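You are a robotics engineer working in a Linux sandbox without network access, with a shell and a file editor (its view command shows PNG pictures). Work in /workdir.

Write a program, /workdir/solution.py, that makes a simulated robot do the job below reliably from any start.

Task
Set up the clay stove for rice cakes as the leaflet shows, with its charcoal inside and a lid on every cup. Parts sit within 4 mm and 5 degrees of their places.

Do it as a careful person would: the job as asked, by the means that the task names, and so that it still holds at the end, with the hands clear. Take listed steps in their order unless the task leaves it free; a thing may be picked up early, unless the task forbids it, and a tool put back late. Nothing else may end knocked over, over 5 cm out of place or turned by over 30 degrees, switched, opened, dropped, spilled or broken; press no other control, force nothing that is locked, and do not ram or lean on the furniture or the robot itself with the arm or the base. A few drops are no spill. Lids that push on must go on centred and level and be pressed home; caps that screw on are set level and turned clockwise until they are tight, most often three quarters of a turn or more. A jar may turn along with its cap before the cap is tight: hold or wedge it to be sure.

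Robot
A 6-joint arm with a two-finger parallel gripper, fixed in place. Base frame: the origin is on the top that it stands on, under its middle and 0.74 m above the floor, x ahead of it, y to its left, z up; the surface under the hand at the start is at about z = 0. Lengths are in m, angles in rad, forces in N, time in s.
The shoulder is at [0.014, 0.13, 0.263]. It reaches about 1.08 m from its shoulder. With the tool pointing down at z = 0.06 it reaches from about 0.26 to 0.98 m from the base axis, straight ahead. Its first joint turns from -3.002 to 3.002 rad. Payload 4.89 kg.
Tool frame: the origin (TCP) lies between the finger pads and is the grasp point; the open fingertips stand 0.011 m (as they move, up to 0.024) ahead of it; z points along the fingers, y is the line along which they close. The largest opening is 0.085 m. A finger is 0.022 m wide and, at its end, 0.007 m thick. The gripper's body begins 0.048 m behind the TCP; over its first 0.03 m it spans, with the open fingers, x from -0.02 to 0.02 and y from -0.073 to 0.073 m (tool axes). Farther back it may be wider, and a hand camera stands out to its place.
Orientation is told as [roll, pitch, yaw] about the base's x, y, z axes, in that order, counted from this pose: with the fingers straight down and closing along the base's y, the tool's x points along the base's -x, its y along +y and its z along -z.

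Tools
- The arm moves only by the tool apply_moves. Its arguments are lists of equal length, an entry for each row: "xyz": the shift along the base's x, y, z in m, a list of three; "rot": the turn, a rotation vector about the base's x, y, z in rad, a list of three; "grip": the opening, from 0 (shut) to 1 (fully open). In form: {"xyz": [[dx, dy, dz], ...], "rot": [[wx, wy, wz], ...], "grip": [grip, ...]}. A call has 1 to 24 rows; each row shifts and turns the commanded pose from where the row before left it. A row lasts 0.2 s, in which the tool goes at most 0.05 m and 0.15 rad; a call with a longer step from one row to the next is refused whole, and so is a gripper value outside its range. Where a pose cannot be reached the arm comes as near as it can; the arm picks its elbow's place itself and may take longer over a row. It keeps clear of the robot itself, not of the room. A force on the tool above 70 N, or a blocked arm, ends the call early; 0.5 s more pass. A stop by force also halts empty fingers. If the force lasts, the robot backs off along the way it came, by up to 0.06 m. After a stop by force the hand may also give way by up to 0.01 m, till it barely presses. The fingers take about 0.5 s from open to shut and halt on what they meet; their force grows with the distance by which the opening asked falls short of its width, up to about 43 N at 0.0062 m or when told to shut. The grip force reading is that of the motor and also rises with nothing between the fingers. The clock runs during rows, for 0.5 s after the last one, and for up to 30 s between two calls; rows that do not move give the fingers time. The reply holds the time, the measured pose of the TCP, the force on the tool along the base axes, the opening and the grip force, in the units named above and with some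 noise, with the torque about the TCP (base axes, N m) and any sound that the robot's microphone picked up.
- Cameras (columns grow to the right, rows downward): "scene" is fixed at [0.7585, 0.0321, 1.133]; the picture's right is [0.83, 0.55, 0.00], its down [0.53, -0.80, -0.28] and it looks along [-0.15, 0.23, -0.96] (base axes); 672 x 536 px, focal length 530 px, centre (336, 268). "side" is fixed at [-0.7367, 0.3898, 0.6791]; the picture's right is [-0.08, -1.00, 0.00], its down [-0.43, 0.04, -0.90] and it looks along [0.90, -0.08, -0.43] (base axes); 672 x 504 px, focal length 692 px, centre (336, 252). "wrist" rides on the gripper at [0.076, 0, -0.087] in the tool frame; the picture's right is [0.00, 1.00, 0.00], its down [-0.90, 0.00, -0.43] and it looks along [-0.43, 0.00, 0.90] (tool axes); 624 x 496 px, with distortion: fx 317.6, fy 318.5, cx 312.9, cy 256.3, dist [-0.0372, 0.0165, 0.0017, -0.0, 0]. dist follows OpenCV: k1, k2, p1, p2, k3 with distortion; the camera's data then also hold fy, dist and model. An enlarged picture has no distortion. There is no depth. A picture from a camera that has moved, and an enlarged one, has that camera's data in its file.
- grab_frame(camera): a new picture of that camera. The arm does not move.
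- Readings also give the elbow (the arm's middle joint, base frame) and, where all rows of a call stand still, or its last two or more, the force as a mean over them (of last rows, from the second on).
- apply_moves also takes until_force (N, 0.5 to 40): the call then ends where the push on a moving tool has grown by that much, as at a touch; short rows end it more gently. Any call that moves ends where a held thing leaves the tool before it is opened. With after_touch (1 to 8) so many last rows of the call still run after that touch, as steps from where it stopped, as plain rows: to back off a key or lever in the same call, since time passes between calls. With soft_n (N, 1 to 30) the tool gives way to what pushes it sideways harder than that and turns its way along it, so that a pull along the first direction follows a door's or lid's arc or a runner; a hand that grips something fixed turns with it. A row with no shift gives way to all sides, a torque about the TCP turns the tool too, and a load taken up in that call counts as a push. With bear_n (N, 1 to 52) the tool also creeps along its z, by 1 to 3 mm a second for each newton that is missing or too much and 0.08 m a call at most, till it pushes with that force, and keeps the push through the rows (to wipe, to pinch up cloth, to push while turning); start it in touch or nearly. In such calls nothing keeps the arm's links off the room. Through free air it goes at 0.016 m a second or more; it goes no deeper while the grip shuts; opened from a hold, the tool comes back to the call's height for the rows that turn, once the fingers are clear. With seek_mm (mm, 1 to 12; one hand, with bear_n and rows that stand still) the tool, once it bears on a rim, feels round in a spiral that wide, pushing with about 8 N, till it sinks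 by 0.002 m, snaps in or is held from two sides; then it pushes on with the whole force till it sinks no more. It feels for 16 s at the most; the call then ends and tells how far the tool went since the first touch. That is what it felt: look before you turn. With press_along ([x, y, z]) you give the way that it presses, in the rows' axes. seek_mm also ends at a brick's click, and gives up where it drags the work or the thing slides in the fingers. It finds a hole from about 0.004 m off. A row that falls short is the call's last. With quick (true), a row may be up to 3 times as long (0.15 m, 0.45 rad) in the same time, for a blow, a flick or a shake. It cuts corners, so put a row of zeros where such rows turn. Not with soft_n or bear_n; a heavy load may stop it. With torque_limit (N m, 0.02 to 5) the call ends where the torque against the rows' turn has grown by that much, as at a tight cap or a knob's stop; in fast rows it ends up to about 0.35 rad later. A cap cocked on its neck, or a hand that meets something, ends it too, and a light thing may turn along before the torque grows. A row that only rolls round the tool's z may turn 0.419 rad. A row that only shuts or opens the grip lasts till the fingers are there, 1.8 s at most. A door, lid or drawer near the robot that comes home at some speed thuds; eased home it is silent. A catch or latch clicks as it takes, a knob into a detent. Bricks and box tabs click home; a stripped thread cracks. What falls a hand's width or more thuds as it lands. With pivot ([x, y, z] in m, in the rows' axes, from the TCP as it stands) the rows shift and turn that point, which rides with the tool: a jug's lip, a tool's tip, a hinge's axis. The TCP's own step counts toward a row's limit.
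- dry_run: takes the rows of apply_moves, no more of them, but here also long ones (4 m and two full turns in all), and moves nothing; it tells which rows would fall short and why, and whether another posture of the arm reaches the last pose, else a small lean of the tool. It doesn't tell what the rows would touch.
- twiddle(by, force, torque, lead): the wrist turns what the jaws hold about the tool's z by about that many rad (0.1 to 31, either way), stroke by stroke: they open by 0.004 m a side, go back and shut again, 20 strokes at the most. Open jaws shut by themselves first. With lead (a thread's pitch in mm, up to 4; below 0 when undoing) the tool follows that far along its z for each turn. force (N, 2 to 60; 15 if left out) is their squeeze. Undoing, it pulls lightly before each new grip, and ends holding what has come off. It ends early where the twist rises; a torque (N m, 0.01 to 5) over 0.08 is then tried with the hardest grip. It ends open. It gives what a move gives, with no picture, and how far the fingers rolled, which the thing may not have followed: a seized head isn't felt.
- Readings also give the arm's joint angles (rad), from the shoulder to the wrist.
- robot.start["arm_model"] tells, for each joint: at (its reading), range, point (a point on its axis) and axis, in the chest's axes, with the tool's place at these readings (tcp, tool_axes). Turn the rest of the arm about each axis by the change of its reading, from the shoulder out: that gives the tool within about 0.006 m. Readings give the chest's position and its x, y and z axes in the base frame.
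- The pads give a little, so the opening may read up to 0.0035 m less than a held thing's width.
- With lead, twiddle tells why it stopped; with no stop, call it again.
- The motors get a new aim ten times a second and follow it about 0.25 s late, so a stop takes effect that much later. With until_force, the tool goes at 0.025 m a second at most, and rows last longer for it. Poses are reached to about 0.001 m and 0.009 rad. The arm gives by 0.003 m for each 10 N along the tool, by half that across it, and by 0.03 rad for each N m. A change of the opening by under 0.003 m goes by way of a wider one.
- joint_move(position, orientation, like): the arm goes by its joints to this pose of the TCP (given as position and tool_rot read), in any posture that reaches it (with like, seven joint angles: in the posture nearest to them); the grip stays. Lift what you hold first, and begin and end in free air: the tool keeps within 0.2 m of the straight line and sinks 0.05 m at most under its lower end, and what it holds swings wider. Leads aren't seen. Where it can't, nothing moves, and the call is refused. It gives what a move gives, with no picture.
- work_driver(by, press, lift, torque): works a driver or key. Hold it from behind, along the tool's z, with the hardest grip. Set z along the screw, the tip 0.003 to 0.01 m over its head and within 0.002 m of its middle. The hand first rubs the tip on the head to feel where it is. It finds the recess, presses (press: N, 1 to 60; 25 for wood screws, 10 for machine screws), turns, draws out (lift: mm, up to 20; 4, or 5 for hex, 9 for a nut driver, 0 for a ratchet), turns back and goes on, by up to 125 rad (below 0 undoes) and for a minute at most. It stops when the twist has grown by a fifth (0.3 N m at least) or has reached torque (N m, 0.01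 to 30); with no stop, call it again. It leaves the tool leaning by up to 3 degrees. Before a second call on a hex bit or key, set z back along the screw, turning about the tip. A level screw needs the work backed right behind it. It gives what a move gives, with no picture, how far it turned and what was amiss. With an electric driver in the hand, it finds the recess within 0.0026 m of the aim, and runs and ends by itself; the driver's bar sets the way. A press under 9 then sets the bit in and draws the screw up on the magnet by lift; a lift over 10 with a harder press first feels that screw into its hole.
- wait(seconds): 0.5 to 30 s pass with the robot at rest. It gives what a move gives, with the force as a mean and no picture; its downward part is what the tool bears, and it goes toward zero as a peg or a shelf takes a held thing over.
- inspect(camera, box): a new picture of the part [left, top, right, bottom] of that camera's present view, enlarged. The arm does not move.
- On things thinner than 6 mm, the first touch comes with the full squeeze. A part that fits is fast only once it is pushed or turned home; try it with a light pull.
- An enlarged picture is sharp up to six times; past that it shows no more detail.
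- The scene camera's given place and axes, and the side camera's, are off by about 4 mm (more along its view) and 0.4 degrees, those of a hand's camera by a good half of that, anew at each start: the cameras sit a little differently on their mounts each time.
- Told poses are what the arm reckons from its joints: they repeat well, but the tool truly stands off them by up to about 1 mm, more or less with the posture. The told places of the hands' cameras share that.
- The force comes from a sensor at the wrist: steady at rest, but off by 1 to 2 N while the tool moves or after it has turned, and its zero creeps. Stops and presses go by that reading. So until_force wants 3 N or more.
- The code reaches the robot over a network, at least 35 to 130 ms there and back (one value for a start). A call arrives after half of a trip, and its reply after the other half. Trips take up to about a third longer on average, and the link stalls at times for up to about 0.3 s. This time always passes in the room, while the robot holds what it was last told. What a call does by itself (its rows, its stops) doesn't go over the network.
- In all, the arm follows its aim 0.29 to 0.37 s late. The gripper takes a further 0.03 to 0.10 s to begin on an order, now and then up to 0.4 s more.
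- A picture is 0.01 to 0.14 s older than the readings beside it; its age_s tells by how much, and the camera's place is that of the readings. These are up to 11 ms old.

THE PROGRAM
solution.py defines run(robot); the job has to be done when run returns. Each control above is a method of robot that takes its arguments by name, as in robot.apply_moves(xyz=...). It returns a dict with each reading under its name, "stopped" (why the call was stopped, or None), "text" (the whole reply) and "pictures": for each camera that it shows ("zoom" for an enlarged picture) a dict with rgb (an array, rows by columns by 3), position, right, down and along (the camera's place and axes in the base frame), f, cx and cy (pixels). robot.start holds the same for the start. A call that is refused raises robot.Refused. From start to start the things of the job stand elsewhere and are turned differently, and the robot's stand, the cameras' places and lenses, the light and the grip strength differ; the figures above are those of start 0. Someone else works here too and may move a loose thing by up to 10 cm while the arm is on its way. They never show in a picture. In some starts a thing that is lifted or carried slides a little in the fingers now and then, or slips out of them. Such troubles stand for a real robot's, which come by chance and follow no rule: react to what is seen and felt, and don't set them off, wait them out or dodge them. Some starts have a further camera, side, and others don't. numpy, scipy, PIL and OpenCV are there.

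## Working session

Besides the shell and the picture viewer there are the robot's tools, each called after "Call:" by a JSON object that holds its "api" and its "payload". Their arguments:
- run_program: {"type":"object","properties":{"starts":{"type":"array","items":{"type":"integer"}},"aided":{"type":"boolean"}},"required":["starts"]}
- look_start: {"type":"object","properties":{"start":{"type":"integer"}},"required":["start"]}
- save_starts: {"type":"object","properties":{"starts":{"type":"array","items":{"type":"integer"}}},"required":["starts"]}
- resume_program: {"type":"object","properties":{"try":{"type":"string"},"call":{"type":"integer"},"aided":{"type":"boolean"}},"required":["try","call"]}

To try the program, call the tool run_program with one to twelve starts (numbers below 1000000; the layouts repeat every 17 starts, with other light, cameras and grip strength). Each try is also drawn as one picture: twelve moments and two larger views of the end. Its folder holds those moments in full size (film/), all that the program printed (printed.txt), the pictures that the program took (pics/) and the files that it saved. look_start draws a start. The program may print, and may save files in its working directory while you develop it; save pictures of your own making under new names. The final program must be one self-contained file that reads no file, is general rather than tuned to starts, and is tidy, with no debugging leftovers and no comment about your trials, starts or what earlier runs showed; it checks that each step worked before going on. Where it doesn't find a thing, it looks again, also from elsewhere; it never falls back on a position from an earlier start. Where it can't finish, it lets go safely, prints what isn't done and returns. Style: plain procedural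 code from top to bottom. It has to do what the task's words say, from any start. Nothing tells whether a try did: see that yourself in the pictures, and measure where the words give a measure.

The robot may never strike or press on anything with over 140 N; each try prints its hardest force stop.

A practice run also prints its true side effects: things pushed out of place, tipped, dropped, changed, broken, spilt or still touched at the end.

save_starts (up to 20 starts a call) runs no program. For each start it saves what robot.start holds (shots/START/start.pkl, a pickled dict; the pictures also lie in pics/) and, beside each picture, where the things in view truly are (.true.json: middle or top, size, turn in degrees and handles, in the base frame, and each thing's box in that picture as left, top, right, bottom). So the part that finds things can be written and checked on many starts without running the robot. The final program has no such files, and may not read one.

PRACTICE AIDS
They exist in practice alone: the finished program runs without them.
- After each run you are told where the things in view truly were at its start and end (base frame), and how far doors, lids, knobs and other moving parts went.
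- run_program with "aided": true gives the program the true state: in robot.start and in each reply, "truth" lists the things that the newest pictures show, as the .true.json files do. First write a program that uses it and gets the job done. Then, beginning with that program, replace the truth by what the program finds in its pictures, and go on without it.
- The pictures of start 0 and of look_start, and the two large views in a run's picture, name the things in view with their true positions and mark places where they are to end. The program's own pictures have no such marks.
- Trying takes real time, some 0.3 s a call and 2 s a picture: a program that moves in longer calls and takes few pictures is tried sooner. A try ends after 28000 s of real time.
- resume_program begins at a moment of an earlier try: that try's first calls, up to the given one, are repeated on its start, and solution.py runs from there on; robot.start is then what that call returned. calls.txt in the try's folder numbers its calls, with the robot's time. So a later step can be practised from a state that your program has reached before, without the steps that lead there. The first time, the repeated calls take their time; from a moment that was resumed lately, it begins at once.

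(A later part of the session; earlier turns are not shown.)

```bash
cd /workdir && ls && ls dev dev/src runs runs/007_start0 runs/007_start0/pics | head -120 && cat dev/src/10_shapes.py dev/src/20_seeing.py
```

```text
__pycache__
dev
pics
runs
shots
solution.py
start0
dev:
base.py
build.sh
cal0.py
cal1.py
cal2.py
col0.py
geo.py
he0.npy
leaf0.py
montage.py
show.py
src
t1.py
t2.py
tail.py
vt.py

dev/src:
10_shapes.py
20_seeing.py
30_moving.py
40_finding.py
50_steps.py

runs:
002_start0
003_start0
004_start0
005_start0
007_start0

runs/007_start0:
calls.pkl
calls.txt
film
film.png
log.txt
pics
printed.txt
solution.py
start.pkl

runs/007_start0/pics:
000_scene.json
000_scene.png
000_side.json
000_side.png
000_wrist.json
000_wrist.png
003_wrist.json
003_wrist.png
006_wrist.json
006_wrist.png
008_wrist.json
008_wrist.png
011_wrist.json
011_wrist.png
013_wrist.json
013_wrist.png
015_wrist.json
015_wrist.png
018_wrist.json
018_wrist.png
021_wrist.json
021_wrist.png
023_wrist.json
023_wrist.png
025_wrist.json
025_wrist.png
028_wrist.json
028_wrist.png
030_wrist.json
030_wrist.png
032_wrist.json
032_wrist.png
035_wrist.json
035_wrist.png
038_wrist.json
038_wrist.png
040_wrist.json
040_wrist.png
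042_wrist.json
042_wrist.png
045_wrist.json
045_wrist.png
047_wrist.json
047_wrist.png
050_wrist.json
050_wrist.png
052_wrist.json
052_wrist.png
054_wrist.json
054_wrist.png
"""Sets up the clay rice cake stove: grate, charcoal, door, cup plate, six cups, six lids.

Parts are found by colour and measured by fitting their edges to the wrist camera's pictures:
on the table, in the fingers, and again where they were put. Lengths are in m, angles in rad,
and poses are 4 x 4 matrices in the base frame. A part's origin is the middle of its foot.
"""
from types import SimpleNamespace as Record

import cv2
import numpy as np
from scipy.optimize import least_squares
from scipy.spatial.transform import Rotation

MM = 0.001
DEG = np.pi / 180
TURN = 2 * np.pi
UP = np.array([0.0, 0.0, 1.0])
FINGERS_DOWN = np.diag([-1.0, 1.0, -1.0, 1.0])


class Trouble(Exception):
    """A step did not work."""


# ---------------------------------------------------------------- poses

def frame(xyz=(0, 0, 0), yaw=0.0, pitch=0.0, roll=0.0):
    cy, cp, cr = np.cos([yaw, pitch, roll])
    sy, sp, sr = np.sin([yaw, pitch, roll])
    return np.array([[cy * cp, cy * sp * sr - sy * cr, cy * sp * cr + sy * sr, xyz[0]],
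                     [sy * cp, sy * sp * sr + cy * cr, sy * sp * cr - cy * sr, xyz[1]],
                     [-sp, cp * sr, cp * cr, xyz[2]],
                     [0, 0, 0, 1.0]])


def nudge(step):
    """The pose made of a shift and a rotation vector."""
    pose = frame(step[:3])
    pose[:3, :3] = cv2.Rodrigues(np.asarray(step[3:], float))[0]
    return pose


def inverse(pose):
    return np.linalg.inv(pose)


def carried(pose, points):
    return np.asarray(points, float) @ pose[:3, :3].T + pose[:3, 3]


def raised(pose, height):
    return frame((0, 0, height)) @ pose


def unit(vectors):
    return vectors / np.maximum(np.linalg.norm(vectors, axis=-1, keepdims=True), 1e-12)


def wrapped(angle, period=TURN):
    return (angle + period / 2) % period - period / 2


def yaw_of(pose):
    return np.arctan2(pose[1, 0], pose[0, 0])


def tilt_of(pose):
    return np.arccos(np.clip(pose[2, 2], -1, 1))


def apart(one, other):
    """Level distance between two poses."""
    return np.linalg.norm(one[:2, 3] - other[:2, 3])


def turn_between(one, other):
    return Rotation.from_matrix(other[:3, :3] @ one[:3, :3].T).as_rotvec()


# ---------------------------------------------------------------- shapes of the parts
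# A shape is a table of edge points, written in mm. A row holds the point, the edge's direction,
# the normals of its two faces, its rounding, and whether it shows other than as an outline.

def edge_rows(points, along, one, other, rounding, crease):
    count = len(points)
    vectors = [np.broadcast_to(v, (count, 3)) for v in (along, one, other)]
    return np.column_stack([points * MM, *vectors, np.full(count, rounding * MM), np.full(count, crease)])


def ring(radius, z, one, other, at=(0, 0), rounding=0.0, crease=True, count=48):
    """A level circle. Its faces' normals are in degrees: 0 outward, 90 up, 180 inward, -90 down."""
    angles = np.arange(count) * TURN / count
    out = np.column_stack([np.cos(angles), np.sin(angles), np.zeros(count)])
    faces = [np.cos(slope * DEG) * out + np.sin(slope * DEG) * UP for slope in (one, other)]
    return edge_rows(radius * out + [*at, z], np.cross(UP, out), *faces, rounding, crease)


def line(start, end, one, other, rounding=0.0, crease=True):
    start, end = np.array(start, float), np.array(end, float)
    count = max(2, int(np.linalg.norm(end - start) / 2))
    points = start + np.outer((np.arange(count) + 0.5) / count, end - start)
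    return edge_rows(points, unit(end - start), one, other, rounding, crease)


def block(low, high, rounding=0.0, sides=True, crease=True):
    """The edges of a box, or those of its top alone."""
    corner = {-1: np.array(low, float) + rounding, 1: np.array(high, float) - rounding}
    axes, edges = np.eye(3), []
    for run, first, second in ((0, 1, 2), (1, 0, 2), (2, 0, 1)):
        for a, b in ((-1, -1), (-1, 1), (1, -1), (1, 1)):
            if sides or (second == 2 and b == 1):
                foot = axes[first] * corner[a] + axes[second] * corner[b]
                ends = [foot + axes[run] * corner[end] for end in (-1, 1)]
                edges.append(line(*ends, a * axes[first], b * axes[second], rounding, crease))
    return np.vstack(edges)


def posed(shape, pose):
    rows = shape.copy()
    rows[:, :12] = (shape[:, :12].reshape(-1, 3) @ pose[:3, :3].T).reshape(-1, 12)
    rows[:, :3] += pose[:3, 3]
    return rows


def five_times(*edges):
    return np.vstack([posed(np.vstack(edges), frame(yaw=k * TURN / 5)) for k in range(5)])


def circle_of(count, radius, first=0.0):
    angles = first + np.arange(count) * TURN / count
    return radius * np.column_stack([np.cos(angles), np.sin(angles)])


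CUP_HOLES = np.vstack([[0, 0], circle_of(5, 72, -90 * DEG)])
STOVE_RIM = np.vstack([
    ring(100, 125, 90, 160, count=90),
    ring(113.5, 122.5, 90, -20, rounding=2.5, crease=False, count=90),
    five_times(block((-3.7, 104.5, 125), (3.7, 114.7, 140), sides=False),
               *[line((6.8 * s, 104.5, 134), (6.8 * s, 114.7, 134), (s, 0, 0), (0.89 * s, 0, 0.45), crease=False)
                 for s in (-1, 1)])])
STOVE_MOUTH = np.vstack([
    block((26, -147, 12), (41, -138.8, 52), 0.5, sides=False),
    block((-41, -147, 12), (-26, -138.8, 52), 0.5, sides=False),
    line((-41, -129.4, 52), (41, -129.4, 52), (0, -1, 0), UP),
    *[line((32.2 * s, -138.8, 52), (32.2 * s, -129.4, 52), (-s, 0, 0), UP) for s in (-1, 1)],
    *[line((40.5 * s, -138, 51.5), (40.5 * s, -112, 51.5), (s, 0, 0), UP, 0.5) for s in (-1, 1)],
    line((-40, -146.5, 0.5), (40, -146.5, 0.5), (0, -1, 0), -UP, 0.5)])
GRATE = np.vstack([
    ring(65.5, 9.6, 90, 0, count=72), ring(65.5, 0, 0, -90, count=72),
    ring(29, 24, 90, 0), ring(23.5, 22, 135, 180), ring(7, 9.6, 90, 180, count=12),
    *[ring(6, 9.6, 90, 180, at, count=10) for at in circle_of(12, 48)]])
CHARCOAL = np.vstack([
    ring(22, 43.5, 45, 0, crease=False), ring(22, 1.5, 0, -45), ring(6, 45, 90, 180, count=20)])
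DOOR_LEAF = block((-31.2, -3.75, 0), (31.2, 3.75, 44.5), 0.7)
DOOR = np.vstack([DOOR_LEAF[(abs(DOOR_LEAF[:, 0]) > 16 * MM) | (DOOR_LEAF[:, 2] < 40 * MM)],
                  block((-15, -6, 44.5), (15, 6, 65), 2.0, crease=False)])
DOOR_IN_HOLDER = np.vstack([DOOR[DOOR[:, 2] > 14 * MM], block((-40, -20, -8), (40, 20, 0), 0.7, crease=False)])
DOOR_IN_SLOT = DOOR[DOOR[:, 2] > 40 * MM]
PLATE = np.vstack([
    ring(116, 11, 90, 0, count=110), ring(116, 0, 0, -90, count=110),
    *[ring(26.5, z, face, 180, at, count=32) for at in CUP_HOLES for z, face in ((11, 90), (0, -90))],
    five_times(line((-8.5, 102.1, 11), (8.5, 102.1, 11), (0, 1, 0), UP),
               *[line((8.5 * s, 102.1, 11), (8.5 * s, 115.7, 11), (-s, 0, 0), UP) for s in (-1, 1)])])
CUP = np.vstack([
    ring(28, 23, 90, 0, rounding=1.0, crease=False), ring(25, 24, 90, 170), ring(28.5, 14, 0, -80, rounding=0.5)])
LID = np.vstack([
    ring(29, 9.1, 80, 0), ring(29, 6, 0, -90),
    ring(7, 31, 90, 40, count=16), ring(8.5, 29, 40, 0, count=16)])

# Per kind, in mm: its outer radius and height; the width that the fingers hold, between which heights,
# and how wide they open for it; how deep it sinks into its place; how many ways round it fits (0: any).
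KINDS = {
    "grate": Record(shape=GRATE, radius=66, height=24, width=58, band=(11, 24), opening=72, sink=8, ways=12),
    "charcoal": Record(shape=CHARCOAL, radius=22, height=45, width=44, band=(20, 44), opening=60, sink=15, ways=0),
    "door": Record(shape=DOOR, radius=32, height=65, width=30, band=(47, 65), opening=44, sink=40, ways=1),
    "plate": Record(shape=PLATE, radius=116, height=11, width=23, band=(1.3, 11), opening=42, sink=15, ways=5),
    "cup": Record(shape=CUP, radius=29, height=24, width=58, band=(15, 24), opening=69, sink=14, ways=0),
    "lid": Record(shape=LID, radius=29, height=31, width=17, band=(15.5, 31), opening=34, sink=6, ways=0),
}


# ---------------------------------------------------------------- pictures

def told_camera(picture):
    u, _, v = np.linalg.svd(np.column_stack([picture["right"], picture["down"], picture["along"]]))
    pose = frame(picture["position"])
    pose[:3, :3] = u @ v
    return pose


def make_view(picture, camera, hand=None, gap=0.0):
    """A picture with its lens, its camera's pose and, for the wrist camera, the hand's pose."""
    return Record(rgb=np.asarray(picture["rgb"], np.float32), camera=camera, hand=hand, gap=gap,
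                  focal=np.array([picture["f"], picture.get("fy", picture["f"])]),
                  centre=np.array([picture["cx"], picture["cy"]]) - 0.5,
                  dist=np.array(picture.get("dist", np.zeros(5)), float), edges=None, colours=None)


def project(view, points):
    local = (np.asarray(points) - view.camera[:3, 3]) @ view.camera[:3, :3]
    flat = np.clip(local[..., :2] / np.maximum(local[..., 2:], 1e-6), -3, 3)
    if view.dist.any():
        k1, k2, p1, p2, k3 = view.dist
        x, y = flat[..., 0], flat[..., 1]
        r = x * x + y * y
        scale = 1 + r * (k1 + r * (k2 + r * k3))
        flat = np.stack([x * scale + 2 * p1 * x * y + p2 * (r + 2 * x * x),
                         y * scale + 2 * p2 * x * y + p1 * (r + 2 * y * y)], -1)
    return flat * view.focal + view.centre


def fingertip(gap):
    """How far the fingertips stand ahead of the TCP at this opening."""
    return np.sqrt(0.057 ** 2 - (gap / 2 - 0.006) ** 2) - 0.0325


def in_sight(view, points):
    """Which points lie within the picture and not behind the fingers."""
    pixels = project(view, points)
    seen = ((pixels > 3) & (pixels < np.array(view.rgb.shape[1::-1]) - 4)).all(-1)
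    if view.hand is not None:
        eye, local = (carried(inverse(view.hand), p) for p in (view.camera[:3, 3], points))
        tip = fingertip(view.gap) + MM
        for face in (0.011, 0.0, -0.011):
            share = (eye[0] - face) / np.maximum(eye[0] - local[..., 0], 1e-6)
            _, y, z = np.moveaxis(eye + share[..., None] * (local - eye), -1, 0)
            out = abs(y) - view.gap / 2
            finger = (z < tip) & (out > -MM) & (out < 0.012 + 0.8 * (tip - z))
            seen &= ~((share < 1) & (finger | (z < -0.045)))
    return seen


def sample(image, pixels):
    pixels = pixels.astype(np.float32)
    return cv2.remap(image, pixels[..., 0], pixels[..., 1], cv2.INTER_LINEAR, borderMode=cv2.BORDER_REPLICATE)


# ---------------------------------------------------------------- measuring by edges

def edge_maps(view):
    """The smoothed picture and, for eight directions, each pixel's distance to such an edge."""
    if view.edges is None:
        smooth = cv2.GaussianBlur(view.rgb, (0, 0), 1.1)
        level = cv2.GaussianBlur(view.rgb.mean(2), (0, 0), 3.0) + 15
        dx, dy = (cv2.Sobel(smooth, cv2.CV_32F, *way, scale=125) / level[..., None] for way in ((1, 0), (0, 1)))
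        channel = (dx * dx + dy * dy).argmax(2)[..., None]
        dx, dy = (np.take_along_axis(d, channel, 2)[..., 0] for d in (dx, dy))
        faint = max(9.0, 3 * float(np.median(np.hypot(dx, dy))))
        found = cv2.Canny((10 * dx).astype(np.int16), (10 * dy).astype(np.int16),
                          10 * faint, 20 * faint, L2gradient=True) > 0
        way = np.arctan2(dy, dx)
        maps = [cv2.distanceTransform((~found | (abs(wrapped(way - k * np.pi / 8, np.pi)) > 0.42)).astype(np.uint8),
                                      cv2.DIST_L2, 3) for k in range(8)]
        view.edges = Record(smooth=smooth, level=level, faint=faint / 1000, distance=np.minimum(maps, 99))
    return view.edges


def outline(view, shape, pose):
    """The shape's edge points that the view shows, in its own frame, and their normals in the picture."""
    rows = posed(shape, pose)
    points, along, one, other = (rows[:, k:k + 3] for k in (0, 3, 6, 9))
    sight = unit(view.camera[:3, 3] - points)
    first, second = (one * sight).sum(1) > 0.03, (other * sight).sum(1) > 0.03
    side = unit(np.cross(along, sight))
    side *= np.sign((side * (one + other)).sum(1))[:, None]
    points = points + rows[:, 12:13] * np.where((first != second)[:, None], side, unit(one + other))
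    shown = ((first != second) | (first & second & (rows[:, 13] > 0))) & in_sight(view, points)
    points, along = points[shown], along[shown]
    way = unit(project(view, points + 1e-4 * along) - project(view, points))
    return carried(inverse(pose), points), way[:, ::-1] * [1, -1]


def edge_distances(view, points, normals):
    distance = edge_maps(view).distance
    ways = np.round(np.arctan2(normals[:, 1], normals[:, 0]) * 8 / np.pi).astype(int) % 8
    pixels = np.clip(np.round(project(view, points)).astype(int), 0, np.array(distance.shape[:0:-1]) - 1)
    return distance[ways, pixels[..., 1], pixels[..., 0]]


def support(view, shape, pose):
    """The share of the shape's visible edges that the picture bears out."""
    points, normals = outline(view, shape, pose)
    if len(points) < 20:
        return 0.0
    return float((edge_distances(view, carried(pose, points), normals) < 2.1).mean())


def nearest_edges(view, shape, pose, reach):
    """Pairs the shape's edge points with the picture's edges, to a fraction of a pixel."""
    points, normals = outline(view, shape, pose)
    if len(points) == 0:
        return points, normals, normals
    maps, pixels = edge_maps(view), project(view, carried(pose, points))
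    steps = np.arange(-reach - 1, reach + 1.1)
    track = pixels[:, None] + normals[:, None] * steps[:, None]
    aside = (normals[:, ::-1] * [1, -1])[:, None]
    colours = sum(sample(maps.smooth, track + k * aside) for k in (-1.5, 0, 1.5)) / 3
    slope = np.linalg.norm(np.gradient(colours, axis=1), axis=2) / sample(maps.level, pixels[:, None])
    before, here, after = slope[:, :-2], slope[:, 1:-1], slope[:, 2:]
    worth = ((here >= before) & (here > after) & (here > maps.faint)) * np.sqrt(here)
    worth = worth * np.exp(-2 * (steps[1:-1] / reach) ** 2)
    best = np.arange(len(points)), worth.argmax(1)
    bend = np.minimum(before[best] - 2 * here[best] + after[best], -1e-9)
    offsets = steps[1:-1][best[1]] + 0.5 * (before[best] - after[best]) / bend
    found = worth[best] > 0
    return points[found], normals[found], (pixels + normals * offsets[:, None])[found]


def misses(view, pose, pairs):
    points, normals, pixels = pairs
    return ((project(view, carried(pose, points)) - pixels) * normals).sum(1)


def fit(view, shape, guess, spans, axes=None):
    """The pose near the guess that best matches the picture's edges, and its support.

    The spans tell how far it may shift along and turn about the axes (the guess's own by default).
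    """
    axes = guess if axes is None else axes
    spans, inner = np.array(spans, float), inverse(axes) @ guess
    pixel = np.linalg.norm(guess[:3, 3] - view.camera[:3, 3]) / view.focal[0]
    lever = np.linalg.norm(shape[:, :2], axis=1).mean()
    blur = max(spans[:3].max(), lever * spans[3:].max()) / pixel / 10
    dice = np.random.default_rng(0)
    trials = np.vstack([np.zeros(6), dice.uniform(-1, 1, (1200, 6))])

    def pose_at(share):
        return axes @ nudge(share * spans) @ inner

    for scatter in (0.15, 0.07, 0.03, 0.015, 0.0):
        points, normals = outline(view, shape, pose_at(trials[0]))
        if len(points) < 20:
            return guess, 0.0
        few = slice(None, None, 1 + len(points) // 260)
        turns = axes[:3, :3] @ Rotation.from_rotvec(trials[:, 3:] * spans[3:]).as_matrix()
        places = carried(inner, points[few]) @ turns.transpose(0, 2, 1)
        places += carried(axes, trials[:, :3] * spans[:3])[:, None]
        scores = (1 / (1 + (edge_distances(view, places, normals[few]) / max(blur, 1.5)) ** 2)).mean(1)
        best = trials[np.argsort(0.005 * (trials ** 2).sum(1) - scores)[:15]]
        trials = np.vstack([best, np.repeat(best, 35, 0) + scatter * dice.normal(size=(525, 6))])
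        blur /= 1.8
    share = trials[0]
    for reach in (4, 3, 2):
        pairs = nearest_edges(view, shape, pose_at(share), reach)
        share = least_squares(lambda s: np.append(misses(view, pose_at(s), pairs), 0.5 * s),
                              share, loss="cauchy", f_scale=0.25 * reach, max_nfev=15).x
    return pose_at(share), support(view, shape, pose_at(share))


def spans_of(level, up=0.0, tilt=0.0, yaw=0.0):
    """Spans for fit, from mm and degrees."""
    return level * MM, level * MM, up * MM, tilt * DEG, tilt * DEG, yaw * DEG


def best_fit(view, shape, guesses, spans):
    pose, _ = max((fit(view, shape, guess, spans) for guess in guesses), key=lambda found: found[1])
    return pose, support(view, shape, pose)


# ---------------------------------------------------------------- finding by colour

CELL = 0.003
GRID = np.stack(np.meshgrid(np.arange(-0.45, 1.25, CELL), np.arange(-0.85, 0.95, CELL)), -1)


def colour_masks(rig, view):
    """Which pixels have each material's colour. Colours are taken relative to the green table top."""
    if view.colours is None:
        red, green, blue = np.moveaxis(np.log(cv2.GaussianBlur(view.rgb, (0, 0), 0.8) + 6), 2, 0)
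        tones = np.stack([red - green, green - blue, green], -1)
        greenish = (red - green < -0.04) & (green - blue > 0.04) & (green > np.log(50))
        on_wrist = view.hand is not None
        if greenish.mean() > 0.03:
            rig.table_tone[on_wrist] = np.median(tones[greenish], 0)
        warm, yellow, light = np.moveaxis(tones - rig.table_tone[on_wrist], 2, 0)
        plain = (warm > 0.13) & (warm < 0.42) & (yellow < 0.14)
        masks = dict(table=(abs(warm) < 0.13) & (yellow > -0.18) & (light > -1.5),
                     clay=(warm > 0.6) & (light > -1.15),
                     brown=(warm > 0.45) & (light < -0.95),
                     tan=(warm > 0.3) & (warm < 0.62) & (yellow > 0.14) & (light > -0.95),
                     black=(warm > 0.1) & (warm < 0.47) & (yellow < 0.28) & (light < -0.9),
                     grey=plain & (light > -0.9) & (light < 0.05),
                     paper=plain & (light > -0.45))
        view.colours = {name: mask.astype(np.float32) for name, mask in masks.items()}
    return view.colours


def from_above(rig, view, height):
    """The colour masks laid on the grid at this height, and which cells the view shows."""
    points = np.dstack([GRID, np.full(GRID.shape[:2], height)])
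    pixels, shown = project(view, points), in_sight(view, points).astype(np.float32)
    return {name: sample(mask, pixels) * shown for name, mask in colour_masks(rig, view).items()}, shown


def ring_mean(image, inner, outer):
    reach = int(outer * MM / CELL) + 1
    radii = np.hypot(*np.mgrid[-reach:reach + 1, -reach:reach + 1]) * CELL / MM
    kernel = ((radii >= inner) & (radii <= outer)).astype(np.float32)
    return cv2.filter2D(image, -1, kernel / kernel.sum())


def sightings(rig, view, kind, floor=0.0):
    """Where the view shows a part of this kind standing on that floor: (score, xy), the best first."""
    look = LOOKS[kind]
    masks, shown = from_above(rig, view, floor + look.height * MM)
    around = masks["table"] if floor == 0 else shown - masks[look.colour]
    score = ring_mean(0.7 * around + 0.3 * (shown - masks[look.colour]), *look.around)
    for zone in look.zones:
        score *= ring_mean(masks[look.colour], *zone)
    if look.middle:
        score *= ring_mean(sum(masks[name] for name in look.middle[0]), *look.middle[1]).clip(0, 1)
    score = cv2.GaussianBlur(score, (0, 0), 1.0)
    found = []
    while score.max() > 0.3:
        cell = np.unravel_index(score.argmax(), score.shape)
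        found.append((float(score[cell]), GRID[cell]))
        cv2.circle(score, (int(cell[1]), int(cell[0])), int(1.3 * look.around[0] * MM / CELL), 0, -1)
    return found


# How each kind looks from above, in mm: rings of its colour at a height, and the ring of table around it.
LOOKS = {
    "stove": Record(colour="clay", height=125, zones=[(98, 113)], around=(120, 135),
                    middle=(("clay", "brown"), (0, 95))),
    "plate": Record(colour="clay", height=10, zones=[(30, 42), (102, 113)], around=(121, 133),
                    middle=(("table",), (0, 19))),
    "grate": Record(colour="grey", height=10, zones=[(31, 41), (55, 63)], around=(71, 83), middle=None),
    "charcoal": Record(colour="black", height=25, zones=[(0, 20)], around=(34, 46), middle=None),
    "cup": Record(colour="brown", height=19, zones=[(0, 27)], around=(34, 43), middle=None),
    "lid": Record(colour="tan", height=9, zones=[(0, 20), (20, 27)], around=(33, 41), middle=None),
    "door": Record(colour="tan", height=22, zones=[(0, 18)], around=(50, 62), middle=None),
}
```

```bash
cd /workdir && cat dev/src/30_moving.py dev/src/40_finding.py
```

```text
# ---------------------------------------------------------------- the robot and its wrist camera

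OPEN = 0.085
STAND = Record(low=np.array([-0.15, -0.21]), high=np.array([0.16, 0.135]), top=0.105)


def hand_of(reading):
    return frame(reading["position"], *reading["tool_rot"][::-1]) @ FINGERS_DOWN


def make_rig(robot):
    """All that the program keeps track of."""
    start = robot.start
    joints = np.array(start["arm_model"]["point"]) + start["chest position"]
    hand = hand_of(start)
    table_tone = np.array([-0.18, 0.24, 4.85])
    return Record(robot=robot, reading=start, aim=hand, opening=OPEN, shoulder=joints[0],
                  mount=inverse(hand) @ told_camera(start["pictures"]["wrist"]), told_offset=np.zeros(3),
                  mount_error=np.zeros(6), camera_stops=[], table_tone={True: table_tone, False: table_tone},
                  table=None, leaflet=None, stove=None, holder=None, parts=[], load=None, held=None)


def wrist_view(rig, picture):
    camera = frame(-rig.told_offset) @ told_camera(picture)
    return make_view(picture, camera @ nudge(rig.mount_error), camera @ inverse(rig.mount),
                     rig.reading["finger_gap"])


def look(rig):
    picture = rig.robot.grab_frame(camera="wrist")["pictures"]["wrist"]
    rig.camera_stops.append((hand_of(rig.reading), told_camera(picture)))
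    return wrist_view(rig, picture)


def enlarged(rig, point, radius):
    """An enlarged wrist picture of what lies within the radius of the point."""
    whole = make_view(rig.robot.start["pictures"]["wrist"], hand_of(rig.reading) @ rig.mount)
    size = np.array(whole.rgb.shape[1::-1])
    depth = max(carried(inverse(whole.camera), point)[2], 0.05)
    half = np.minimum(radius * whole.focal[0] / depth * size / size[1], size / 2)
    middle = np.clip(project(whole, point), half, size - half)
    box = [int(v) for v in np.append(middle - half, middle + half)]
    picture = rig.robot.inspect(camera="wrist", box=box)["pictures"]["zoom"]
    rig.camera_stops.append((hand_of(rig.reading), told_camera(picture)))
    return picture


def look_at(rig, point, radius):
    return wrist_view(rig, enlarged(rig, point, radius))


# ---------------------------------------------------------------- keeping clear

def bearing(rig, point):
    """The point's distance from the arm's first axis, and its direction."""
    x, y = np.asarray(point)[:2] - rig.shoulder[:2]
    return np.hypot(x, y), np.arctan2(y, x)


def hand_angles(rig, hand):
    """The hand's yaw, within half a turn of the arm's direction, its pitch and its roll."""
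    yaw, pitch, roll = Rotation.from_matrix((hand @ FINGERS_DOWN)[:3, :3]).as_euler("ZYX")
    direction = bearing(rig, hand[:3, 3])[1]
    return np.array([direction + wrapped(yaw - direction), pitch, roll])


def hand_balls(hand, gap):
    """The fingers, links, body and camera as balls: rows of x, y, z and radius."""
    half, tip = gap / 2 / MM, fingertip(gap) / MM
    quarter = [(x, half + y, tip - back, 0) for x in (0, 11) for y, back in ((0, 0), (7.5, 0), (14, 8), (14, 30))]
    quarter += [(14, half + 2, tip - 36, 0), (14, half + 31, tip - 39, 0), (20, half + 16, tip - 60, 0),
                (20, 0, -48, 0), (14, half / 2 + 52, -62, 0), (14, 68, -85, 0), (52, 20, -72, 0), (52, 20, -115, 0)]
    balls = [(a * x, b * y, z, r) for x, y, z, r in quarter for a in (-1, 1) for b in (-1, 1)]
    balls += [(x, y, z, 0) for x, z in ((86, -75), (96, -96), (63, -88)) for y in (-14, 14)]
    balls += [(0, 0, z, 42) for z in (-120, -160, -200)]
    balls = np.array(balls) * MM
    return np.column_stack([carried(hand, balls[:, :3]), balls[:, 3]])


def arm_balls(rig, hand):
    """The wrist and forearm as balls, or None where the arm does not reach this pose with ease."""
    wrist = carried(hand, (0, 0, -0.242))
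    distance, direction = bearing(rig, wrist)
    if distance < 0.29:
        return None
    swing = direction - np.arcsin(0.134 / distance)
    across = np.array([-np.sin(swing), np.cos(swing), 0])
    knuckle = wrist - 0.1 * unit(np.cross(hand[:3, 2], across))
    end = knuckle - 0.134 * across
    stretch = np.linalg.norm(end - rig.shoulder)
    if stretch > 0.804 or abs(wrapped(hand_angles(rig, hand)[0] - swing)) > 2.6:
        return None
    along = (end - rig.shoulder) / stretch
    bend = np.arccos((0.425 ** 2 + stretch ** 2 - 0.392 ** 2) / (2 * 0.425 * stretch))
    elbow = rig.shoulder + 0.425 * (np.cos(bend) * along + np.sin(bend) * np.cross(along, across))
    joints = [(*p, 0.06) for p in (wrist, knuckle, (knuckle + end) / 2, end, elbow)]
    return np.array(joints + [(*p, 0.045) for p in np.linspace(elbow, end, 9)])


def obstacles(rig, but=None):
    """What stands on the table, as upright tubes: rows of x, y, inner radius, outer radius and top."""
    tubes = []

    def add(pose, x, y, inner, outer, top):
        place = carried(pose, np.array([x, y, top]) * MM)
        tubes.append((*place[:2], inner * MM, outer * MM, place[2] + outer * MM * np.sin(tilt_of(pose))))

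    if rig.stove is not None:
        for inner, top in ((92, 126), (84, 110), (76, 94), (68, 78), (0, 50)):
            add(rig.stove, 0, 0, inner, 116, top)
        for x, y in circle_of(5, 110, 90 * DEG):
            add(rig.stove, x, y, 0, 8, 140)
        for x in (-22, 22):
            add(rig.stove, x, -125, 0, 29, 52)
    if rig.holder is not None:
        for x in (-20, 20):
            add(rig.holder, x, 0, 0, 28, 12)
    for part in rig.parts:
        if part is but or part is rig.load:
            continue
        if part.kind == "lid":
            add(part.pose, 0, 0, 0, 29, 13)
        add(part.pose, 0, 0, 0, 9 if part.kind == "lid" else KINDS[part.kind].radius, KINDS[part.kind].height)
    return np.array(tubes).reshape(-1, 5)


def surroundings(rig, balls, tubes):
    """For each ball and each obstacle: how far beside it the ball is, and how far above its top."""
    level = np.linalg.norm(balls[:, None, :2] - tubes[:, :2], axis=2)
    beside = [np.maximum(level - tubes[:, 3], tubes[:, 2] - level),
              np.maximum(STAND.low - balls[:, :2], balls[:, :2] - STAND.high).max(1)]
    above = [balls[:, 2:3] - tubes[:, 4], balls[:, 2] - STAND.top]
    if rig.leaflet is not None:
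        x, y, z = carried(inverse(rig.leaflet), balls[:, :3]).T
        beside.append(np.maximum(abs(x) - 0.213, -y))
        above.append(z - np.clip(1.7 * y + balls[:, 3], 0, 0.26))
    return np.column_stack(beside) - balls[:, 3:], np.column_stack(above) - balls[:, 3:]


def clearance(rig, balls, tubes):
    return np.maximum(*surroundings(rig, balls, tubes)).min()


def part_balls(part, pose):
    """The outline of a part's foot."""
    kind = KINDS[part.kind]
    points = carried(pose, np.vstack([kind.shape[::4, :3], np.zeros(3)]))
    return np.column_stack([points[:, :2], np.full(len(points), points[:, 2].min()), np.zeros(len(points))])


def safe_height(rig, hand, tubes):
    """The lowest height of the TCP at which the hand and its load pass over everything here."""
    balls = hand_balls(hand, max(rig.opening, rig.reading["finger_gap"]))
    if rig.load:
        balls = np.vstack([balls, part_balls(rig.load, hand @ rig.held)])
    beside, above = surroundings(rig, balls, tubes)
    return hand[2, 3] + 0.016 - min(above[beside < 0.02].min(initial=1), balls[:, 2].min())


# ---------------------------------------------------------------- moving

def send(rig, poses, **options):
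    """Moves through the poses, a row for each. Tells why the arm stopped early, if it did."""
    for first in range(0, len(poses), 24):
        batch = [rig.aim] + poses[first:first + 24]
        rows = list(zip(batch, batch[1:]))
        rig.reading = rig.robot.apply_moves(xyz=[(b[:3, 3] - a[:3, 3]).tolist() for a, b in rows],
                                            rot=[turn_between(a, b).tolist() for a, b in rows],
                                            grip=[float(rig.opening / OPEN)] * len(rows), **options)
        hand, rig.aim = hand_of(rig.reading), batch[-1].copy()
        if rig.reading["stopped"] or np.linalg.norm(hand[:3, 3] - rig.aim[:3, 3]) > 0.008:
            rig.aim = hand
            return rig.reading["stopped"] or "the arm fell short"
    return None


def eased(rig, course, length, angle):
    """Rows along course(share), starting and ending gently."""
    count = int(np.ceil(1.5 * max(length / (0.036 if rig.load else 0.046), angle / 0.135))) + 1
    shares = np.arange(1, count + 1) / count
    return [course(share) for share in shares * shares * (3 - 2 * shares)]


def straight(rig, start, goal):
    shift, turn = goal[:3, 3] - start[:3, 3], turn_between(start, goal)

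    def course(share):
        pose = nudge(np.append(start[:3, 3] + share * shift, share * turn))
        pose[:3, :3] = pose[:3, :3] @ start[:3, :3]
        return pose

    return eased(rig, course, np.linalg.norm(shift), np.linalg.norm(turn))


def run_legs(rig, legs):
    """Moves through free air, in as few calls as end between legs."""
    batches = [[]]
    for leg in legs:
        if batches[-1] and len(batches[-1]) + len(leg) > 24:
            batches.append([])
        batches[-1] += leg
    for batch in batches:
        reason = send(rig, batch)
        if reason:
            raise Trouble(reason)
    hand = hand_of(rig.reading)
    drift = nudge(0.3 * np.append(hand[:3, 3] - rig.aim[:3, 3], turn_between(rig.aim, hand)))
    rig.aim[:3, 3] += drift[:3, 3]
    rig.aim[:3, :3] = drift[:3, :3] @ rig.aim[:3, :3]


def move(rig, *goals):
    run_legs(rig, [straight(rig, a, b) for a, b in zip((rig.aim,) + goals, goals)])


def travel(rig, goal, opening=None):
    """Goes up, round the base and over whatever is in the way, and down to the goal."""
    if opening is not None:
        rig.opening = opening
    ends = np.array([[*bearing(rig, hand[:3, 3]), hand[2, 3], *hand_angles(rig, hand)] for hand in (rig.aim, goal)])

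    def pose_at(share, height=None):
        distance, direction, z, *angles = ends[0] + share * (ends[1] - ends[0])
        x, y = rig.shoulder[:2] + distance * np.array([np.cos(direction), np.sin(direction)])
        return frame((x, y, z if height is None else height), *angles) @ FINGERS_DOWN

    shares, tubes = np.linspace(0, 1, 41), obstacles(rig)
    heights = np.array([max(safe_height(rig, pose_at(s), tubes), pose_at(s)[2, 3]) for s in shares])
    stride = 2 * apart(rig.aim, goal) * abs(shares[:, None] - shares)
    heights = (heights - stride).max(1)
    for _ in range(300):
        heights[1:-1] = np.maximum(heights[1:-1], (heights[:-2] + heights[2:]) / 2)
    poses = [pose_at(s, z) for s, z in zip(shares, heights)]
    efforts = np.cumsum([0] + [max(np.linalg.norm(b[:3, 3] - a[:3, 3]), np.linalg.norm(turn_between(a, b)) / 2.9,
                                   1e-9) for a, b in zip(poses, poses[1:])])

    def course(share):
        share = np.interp(share * efforts[-1], efforts, shares)
        return pose_at(share, np.interp(share, shares, heights))

    legs = [eased(rig, course, efforts[-1], 0)]
    if heights[0] > ends[0, 2] + MM:
        legs.insert(0, straight(rig, rig.aim, poses[0]))
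    if heights[-1] > ends[1, 2] + 0.1 * MM:
        legs.append(straight(rig, poses[-1], goal))
    run_legs(rig, legs)


def lower(rig, depth, force, slow=0.0):
    """Goes straight down, the last stretch slowly, till the depth or a touch. Tells if it touched."""
    slow = min(slow, depth)
    depths = np.append(np.linspace(0, depth - slow, 1 + int(np.ceil((depth - slow) / 0.003)))[1:],
                       np.linspace(depth - slow, depth, 1 + int(np.ceil(slow / 0.0012)))[1:])
    return send(rig, [raised(rig.aim, -d) for d in depths], until_force=force) is not None


def set_fingers(rig, opening):
    rig.opening = opening
    send(rig, [rig.aim] * 2)
    return rig.reading["finger_gap"]


def in_reach(rig, *hands):
    """Asks the robot whether it gets to these poses, one after another, coming from free air."""
    distance, direction = bearing(rig, hands[0][:3, 3])
    shift = np.clip(distance, 0.4, 0.7) - distance
    near = frame((shift * np.cos(direction), shift * np.sin(direction), 0.08)) @ hands[0]
    distance, direction = np.mean([bearing(rig, hand[:3, 3]) for hand in (rig.aim, near)], 0)
    x, y = rig.shoulder[:2] + np.clip(distance, 0.45, 0.65) * np.array([np.cos(direction), np.sin(direction)])
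    midway = frame((x, y, 0.25), *(hand_angles(rig, rig.aim) + hand_angles(rig, near)) / 2) @ FINGERS_DOWN
    poses = [rig.aim, midway, near, *hands]
    rows = list(zip(poses, poses[1:]))
    return "would fall short" not in rig.robot.dry_run(
        xyz=[(b[:3, 3] - a[:3, 3]).tolist() for a, b in rows], rot=[turn_between(a, b).tolist() for a, b in rows],
        grip=[float(rig.opening / OPEN)] * len(rows))["text"]


def choose(rig, options, gap, rise, but=None):
    """Of (cost, hand) options, the cheapest that keeps clear and is in reach, also when raised by rise."""
    tubes, rated = obstacles(rig, but), []
    for cost, hand in sorted(options, key=lambda option: option[0]):
        if len(rated) >= 12 and cost > sorted(r[0] for r in rated)[11]:
            break
        arm = arm_balls(rig, hand)
        if arm is None or arm_balls(rig, raised(hand, rise)) is None:
            continue
        balls = hand_balls(hand, gap)
        room = min(clearance(rig, balls, tubes), clearance(rig, arm, tubes), balls[-9:, 2].min())
        if room > MM:
            rated.append((cost + (max(0, 0.014 - room) / 0.007) ** 2, hand))
    for _, hand in sorted(rated, key=lambda option: option[0])[:12]:
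        if in_reach(rig, raised(hand, rise), hand):
            return hand
    raise Trouble("no clear pose of the hand is in reach")


def hover(rig, point, height, yaw=None):
    """Brings the wrist camera to look at the point, with the TCP about that high above it."""
    yaw = bearing(rig, point)[1] if yaw is None else yaw
    options = [(abs(turn) / 60 + abs(lean) / 20,
                frame(point, yaw + turn * DEG, lean * DEG) @ frame((0.01, 0, height)) @ FINGERS_DOWN)
               for turn in range(-180, 180, 30) for lean in (0, 12, -12, 24, -24, 36, -36)]
    options += [(cost + 1, raised(hand, 0.08)) for cost, hand in options]
    travel(rig, choose(rig, options, OPEN, 0.01), OPEN)


# ---------------------------------------------------------------- finding the things

COUNTS = {"stove": 1, "plate": 1, "grate": 1, "cup": 6, "lid": 6, "charcoal": 1, "door": 1}
HOLDER_FLOOR = 0.008


def find_table(rig):
    picture = rig.robot.start["pictures"]["scene"]
    green = from_above(rig, make_view(picture, told_camera(picture)), 0)[0]["table"] > 0.5
    green = cv2.morphologyEx(green.astype(np.uint8), cv2.MORPH_OPEN, np.ones((9, 9), np.uint8))
    if not green.any():
        raise Trouble("the table top is not to be seen")
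    rig.table = cv2.convexHull(GRID[green > 0].astype(np.float32))


def inside_table(rig, xy):
    return cv2.pointPolygonTest(rig.table, (float(xy[0]), float(xy[1])), True)


def sweep(rig, stagger=0.0):
    """Yields wrist views from high above all of the table that the arm reaches."""
    for distance, step, lean in ((0.36, 32, 12), (0.7, -16, 0)):
        for direction in (np.arange(-6, 7) + stagger) * step * DEG:
            xy = rig.shoulder[:2] + distance * np.array([np.cos(direction), np.sin(direction)])
            if abs(direction) < 2.4 and inside_table(rig, xy) > 0.1:
                travel(rig, frame((*xy, 0.34), direction, lean * DEG) @ FINGERS_DOWN, OPEN)
                yield look(rig)


def list_things(rig, views):
    """The best sightings of each kind in all the views, as many as the set has."""
    found, taken = {}, []
    for kind, count in COUNTS.items():
        found[kind] = []
        seen = [sighting for view in views for sighting in sightings(rig, view, kind)]
        for score, xy in sorted(seen, key=lambda sighting: -sighting[0]):
            if score > 0.4 and len(found[kind]) < count and all(np.linalg.norm(xy - at) > r for at, r in taken):
                found[kind].append(xy)
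                taken.append((xy, (LOOKS[kind].around[0] + 10) * MM))
    return found


def mouth_yaw(rig, views, xy):
    """The stove's yaw, roughly: where its mouth is, every view shows clay."""
    mouth = np.array([(x, y, 50) for x in (-36, -18, 0, 18, 36) for y in (-125, -142)]) * MM
    yaws = np.arange(-180, 180) * DEG
    points = np.array([carried(frame((*xy, 0), yaw), mouth) for yaw in yaws])
    shown = np.array([in_sight(view, points) for view in views])
    clay = np.array([sample(sum(colour_masks(rig, view)[name] for name in ("clay", "brown")).clip(0, 1),
                            project(view, points)) for view in views])
    return yaws[((clay * shown).sum((0, 2)) / (shown.sum((0, 2)) + 1)).argmax()]


def find_leaflet(rig, views):
    """The middle of the leaflet's lower edge, with y pointing to its back; None if it is not seen."""
    layers = [from_above(rig, view, 0)[0] for view in views]
    green = np.max([layer["table"] for layer in layers], 0) > 0.5
    covered = (np.max([layer["paper"] for layer in layers], 0) > 0.5) & ~green
    table = cv2.fillConvexPoly(np.zeros(green.shape, np.uint8), ((rig.table - GRID[0, 0]) / CELL).astype(np.int32), 1)
    covered = covered * cv2.erode(table, np.ones((21, 21), np.uint8))
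    count, labels, stats, _ = cv2.connectedComponentsWithStats(
        cv2.morphologyEx(covered, cv2.MORPH_CLOSE, np.ones((3, 3), np.uint8)))
    if count < 2 or stats[1:, 4].max() * CELL ** 2 < 0.02:
        return None
    cells = GRID[labels == 1 + stats[1:, 4].argmax()]
    corners = cv2.boxPoints(cv2.minAreaRect(cells.astype(np.float32))).astype(float)
    along = unit(max(np.diff(corners[:3], axis=0), key=np.linalg.norm))
    back = np.array([-along[1], along[0]])
    if back @ (cells.mean(0) - rig.stove[:2, 3]) < 0:
        along, back = -along, -back
    front = (cells @ back).min()
    ends = np.percentile(cells[cells @ back < front + 0.025] @ along, (1, 99))
    return frame((*(ends.mean() * along + front * back), 0), np.arctan2(along[1], along[0]))


def survey(rig):
    """Looks over the table, from other places again if something is missing."""
    find_table(rig)
    move(rig, raised(rig.aim, max(0.0, 0.34 - rig.aim[2, 3])))
    views = []
    for stagger in (0.3, 0.8, 0.05):
        views += list(sweep(rig, stagger))
        found = list_things(rig, views)
        if all(len(found[kind]) == count for kind, count in COUNTS.items()):
            break
    if not found["stove"] or not found["plate"]:
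        raise Trouble("the stove or the cup plate is not to be found")
    rig.stove = frame((*found["stove"][0], 0), mouth_yaw(rig, views, found["stove"][0]))
    rig.leaflet = find_leaflet(rig, views)
    rig.parts = [Record(kind=kind, pose=frame((*xy, HOLDER_FLOOR if kind == "door" else 0)), measured=False,
                        placed=False) for kind in KINDS for xy in found[kind]]


def update_places(rig, view, kinds):
    """Follows loose parts that the view shows somewhere else than they were."""
    for kind in kinds:
        loose = [part for part in rig.parts if part.kind == kind and not part.placed and part is not rig.load]
        if not loose:
            continue
        seen = sightings(rig, view, kind)
        missing = [part for part in loose if all(np.linalg.norm(xy - part.pose[:2, 3]) > 0.012 for _, xy in seen)]
        for score, xy in seen:
            place = frame((*xy, HOLDER_FLOOR if kind == "door" else 0))
            known = [part.pose for part in rig.parts if not any(part is other for other in missing)]
            if kind != "door" and rig.holder is not None:
                known.append(rig.holder)
            if missing and score > 0.5 and all(apart(place, pose) > 0.035 for pose in known):
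                missing.sort(key=lambda part: apart(part.pose, place))
                if apart(missing[0].pose, place) < 0.15:
                    missing[0].pose, missing[0].measured = place, False
                    missing.pop(0)


def measure(rig, part):
    """Fits the resting part in a close view. Tells whether it is there."""
    kind = KINDS[part.kind]
    view = look_at(rig, carried(part.pose, (0, 0, kind.height * MM / 2)), (max(kind.radius, kind.height) + 18) * MM)
    shape, ways = (DOOR_IN_HOLDER, 2) if part.kind == "door" else (kind.shape, kind.ways)
    guesses = [part.pose]
    if ways and not part.measured:
        count = int(np.ceil(12 / ways))
        guesses = [frame(part.pose[:3, 3], yaw_of(rig.stove) + ((k + 0.5) / count - 0.5) * TURN / ways)
                   for k in range(count)]
    pose, backing = best_fit(view, shape, guesses, spans_of(14, yaw=16 if ways else 0))
    part.measured = backing > 0.55
    if part.measured:
        part.pose = pose
        if part.kind == "door":
            rig.holder = pose
    return part.measured


def search(rig, part):
    """Looks for a part that is not where it was thought to be: from above that place, then everywhere."""
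    def views():
        for turn in (0, 1.2):
            hover(rig, part.pose[:3, 3], 0.3 - part.pose[2, 3], bearing(rig, part.pose[:3, 3])[1] + turn)
            yield look(rig)
        yield from sweep(rig, 0.3)

    for view in views():
        update_places(rig, view, KINDS)
        others = [other.pose for other in rig.parts if other is not part]
        for _, xy in sightings(rig, view, part.kind):
            place = frame((*xy, HOLDER_FLOOR if part.kind == "door" else 0))
            if all(apart(place, pose) > 0.035 for pose in others):
                part.pose, part.measured = place, False
                hover(rig, place[:3, 3], look_height(part))
                if measure(rig, part):
                    return
    raise Trouble(f"the {part.kind} is not to be found")


def look_height(part):
    kind = KINDS[part.kind]
    return (kind.height + max(60, 1.7 * kind.radius)) * MM


def locate(rig, part):
    """Goes over the part and measures it."""
    hover(rig, part.pose[:3, 3], look_height(part))
    update_places(rig, look(rig), KINDS)
    if not measure(rig, part):
        search(rig, part)


def calibrate(rig):
    """Finds how the wrist camera sits on the hand, from views of the cup plate from several sides."""
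    plate = next(part for part in rig.parts if part.kind == "plate")
    for _ in range(3):
        locate(rig, plate)
        middle, pictures = plate.pose[:3, 3], []
        for turn, ahead, height in ((-1.5, 0.03, 0.1), (-0.4, 0.04, 0.24), (0.6, -0.03, 0.09), (1.6, 0.02, 0.17)):
            hand = frame(middle, bearing(rig, middle)[1] + turn) @ frame((ahead, 0, height)) @ FINGERS_DOWN
            travel(rig, raised(hand, max(0, safe_height(rig, hand, obstacles(rig)) - height)))
            pictures.append(enlarged(rig, middle, 0.125))
        hands, cameras = (np.array(poses) for poses in zip(*rig.camera_stops))
        terms = np.vstack([np.hstack([hand[:3, :3], np.eye(3)[:, :2]]) for hand in hands])
        solved = np.linalg.lstsq(terms, (cameras - hands)[:, :3, 3].ravel(), rcond=None)[0]
        turn = Rotation.from_matrix(hands[:, :3, :3].transpose(0, 2, 1) @ cameras[:, :3, :3]).mean()
        rig.mount, rig.told_offset = nudge(np.append(solved[:3], turn.as_rotvec())), np.append(solved[3:], 0)
        rig.mount_error = np.zeros(6)
        views = [wrist_view(rig, picture) for picture in pictures]
        poses = [fit(view, PLATE, plate.pose, spans_of(10, 8, 1.5, 2))[0] for view in views]
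        pairs = [nearest_edges(view, PLATE, pose, 2) for view, pose in zip(views, poses)]

        def all_misses(values):
            for view in views:
                view.camera = view.hand @ rig.mount @ nudge(values[:6])
            pose = plate.pose @ frame((*values[6:8], 0), values[8])
            return np.concatenate([misses(view, pose, found) for view, found in zip(views, pairs)] + [100 * values])

        values = least_squares(all_misses, np.zeros(9), x_scale=MM).x
        values = least_squares(all_misses, values, loss="cauchy", f_scale=0.5, x_scale=MM).x
        all_misses(values)
        pose = plate.pose @ frame((*values[6:8], 0), values[8])
        if min(support(view, PLATE, pose) for view in views) > 0.7:
            rig.mount_error, plate.pose = values[:6], pose
            return
    raise Trouble("the wrist camera's views do not agree")


def measure_stove(rig):
    """Fits the rim and its lugs, from two sides."""
    found = []
    for turn in (-0.9, 0.9):
        top = carried(rig.stove, (0, 0, 0.125))
        hover(rig, top, 0.17, bearing(rig, top)[1] + turn)
        view = look_at(rig, top, 0.145)
        guesses = [rig.stove @ frame(yaw=yaw * DEG) for yaw in ((0,) if found else (-24, -12, 0, 12, 24))]
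        pose, backing = best_fit(view, STOVE_RIM, guesses, spans_of(16, yaw=7))
        if backing < 0.55:
            raise Trouble("the stove's rim is not where it was")
        rig.stove = pose
        found.append(pose)
    rig.stove = frame(np.mean(found, 0)[:3, 3], yaw_of(np.mean(found, 0)))


def measure_mouth(rig):
    """The stove's pose as its mouth tells it, seen from where the hand will bring the door."""
    slot = carried(rig.stove, (0, -0.134, 0.052))
    travel(rig, rig.stove @ frame((0, -0.15, 0.15), 90 * DEG) @ FINGERS_DOWN, OPEN)
    pose, backing = fit(look_at(rig, slot, 0.055), STOVE_MOUTH, rig.stove, spans_of(4, yaw=2),
                        frame(slot, yaw_of(rig.stove)))
    if backing < 0.55:
        raise Trouble("the stove's mouth is not where it was")
    return pose
```

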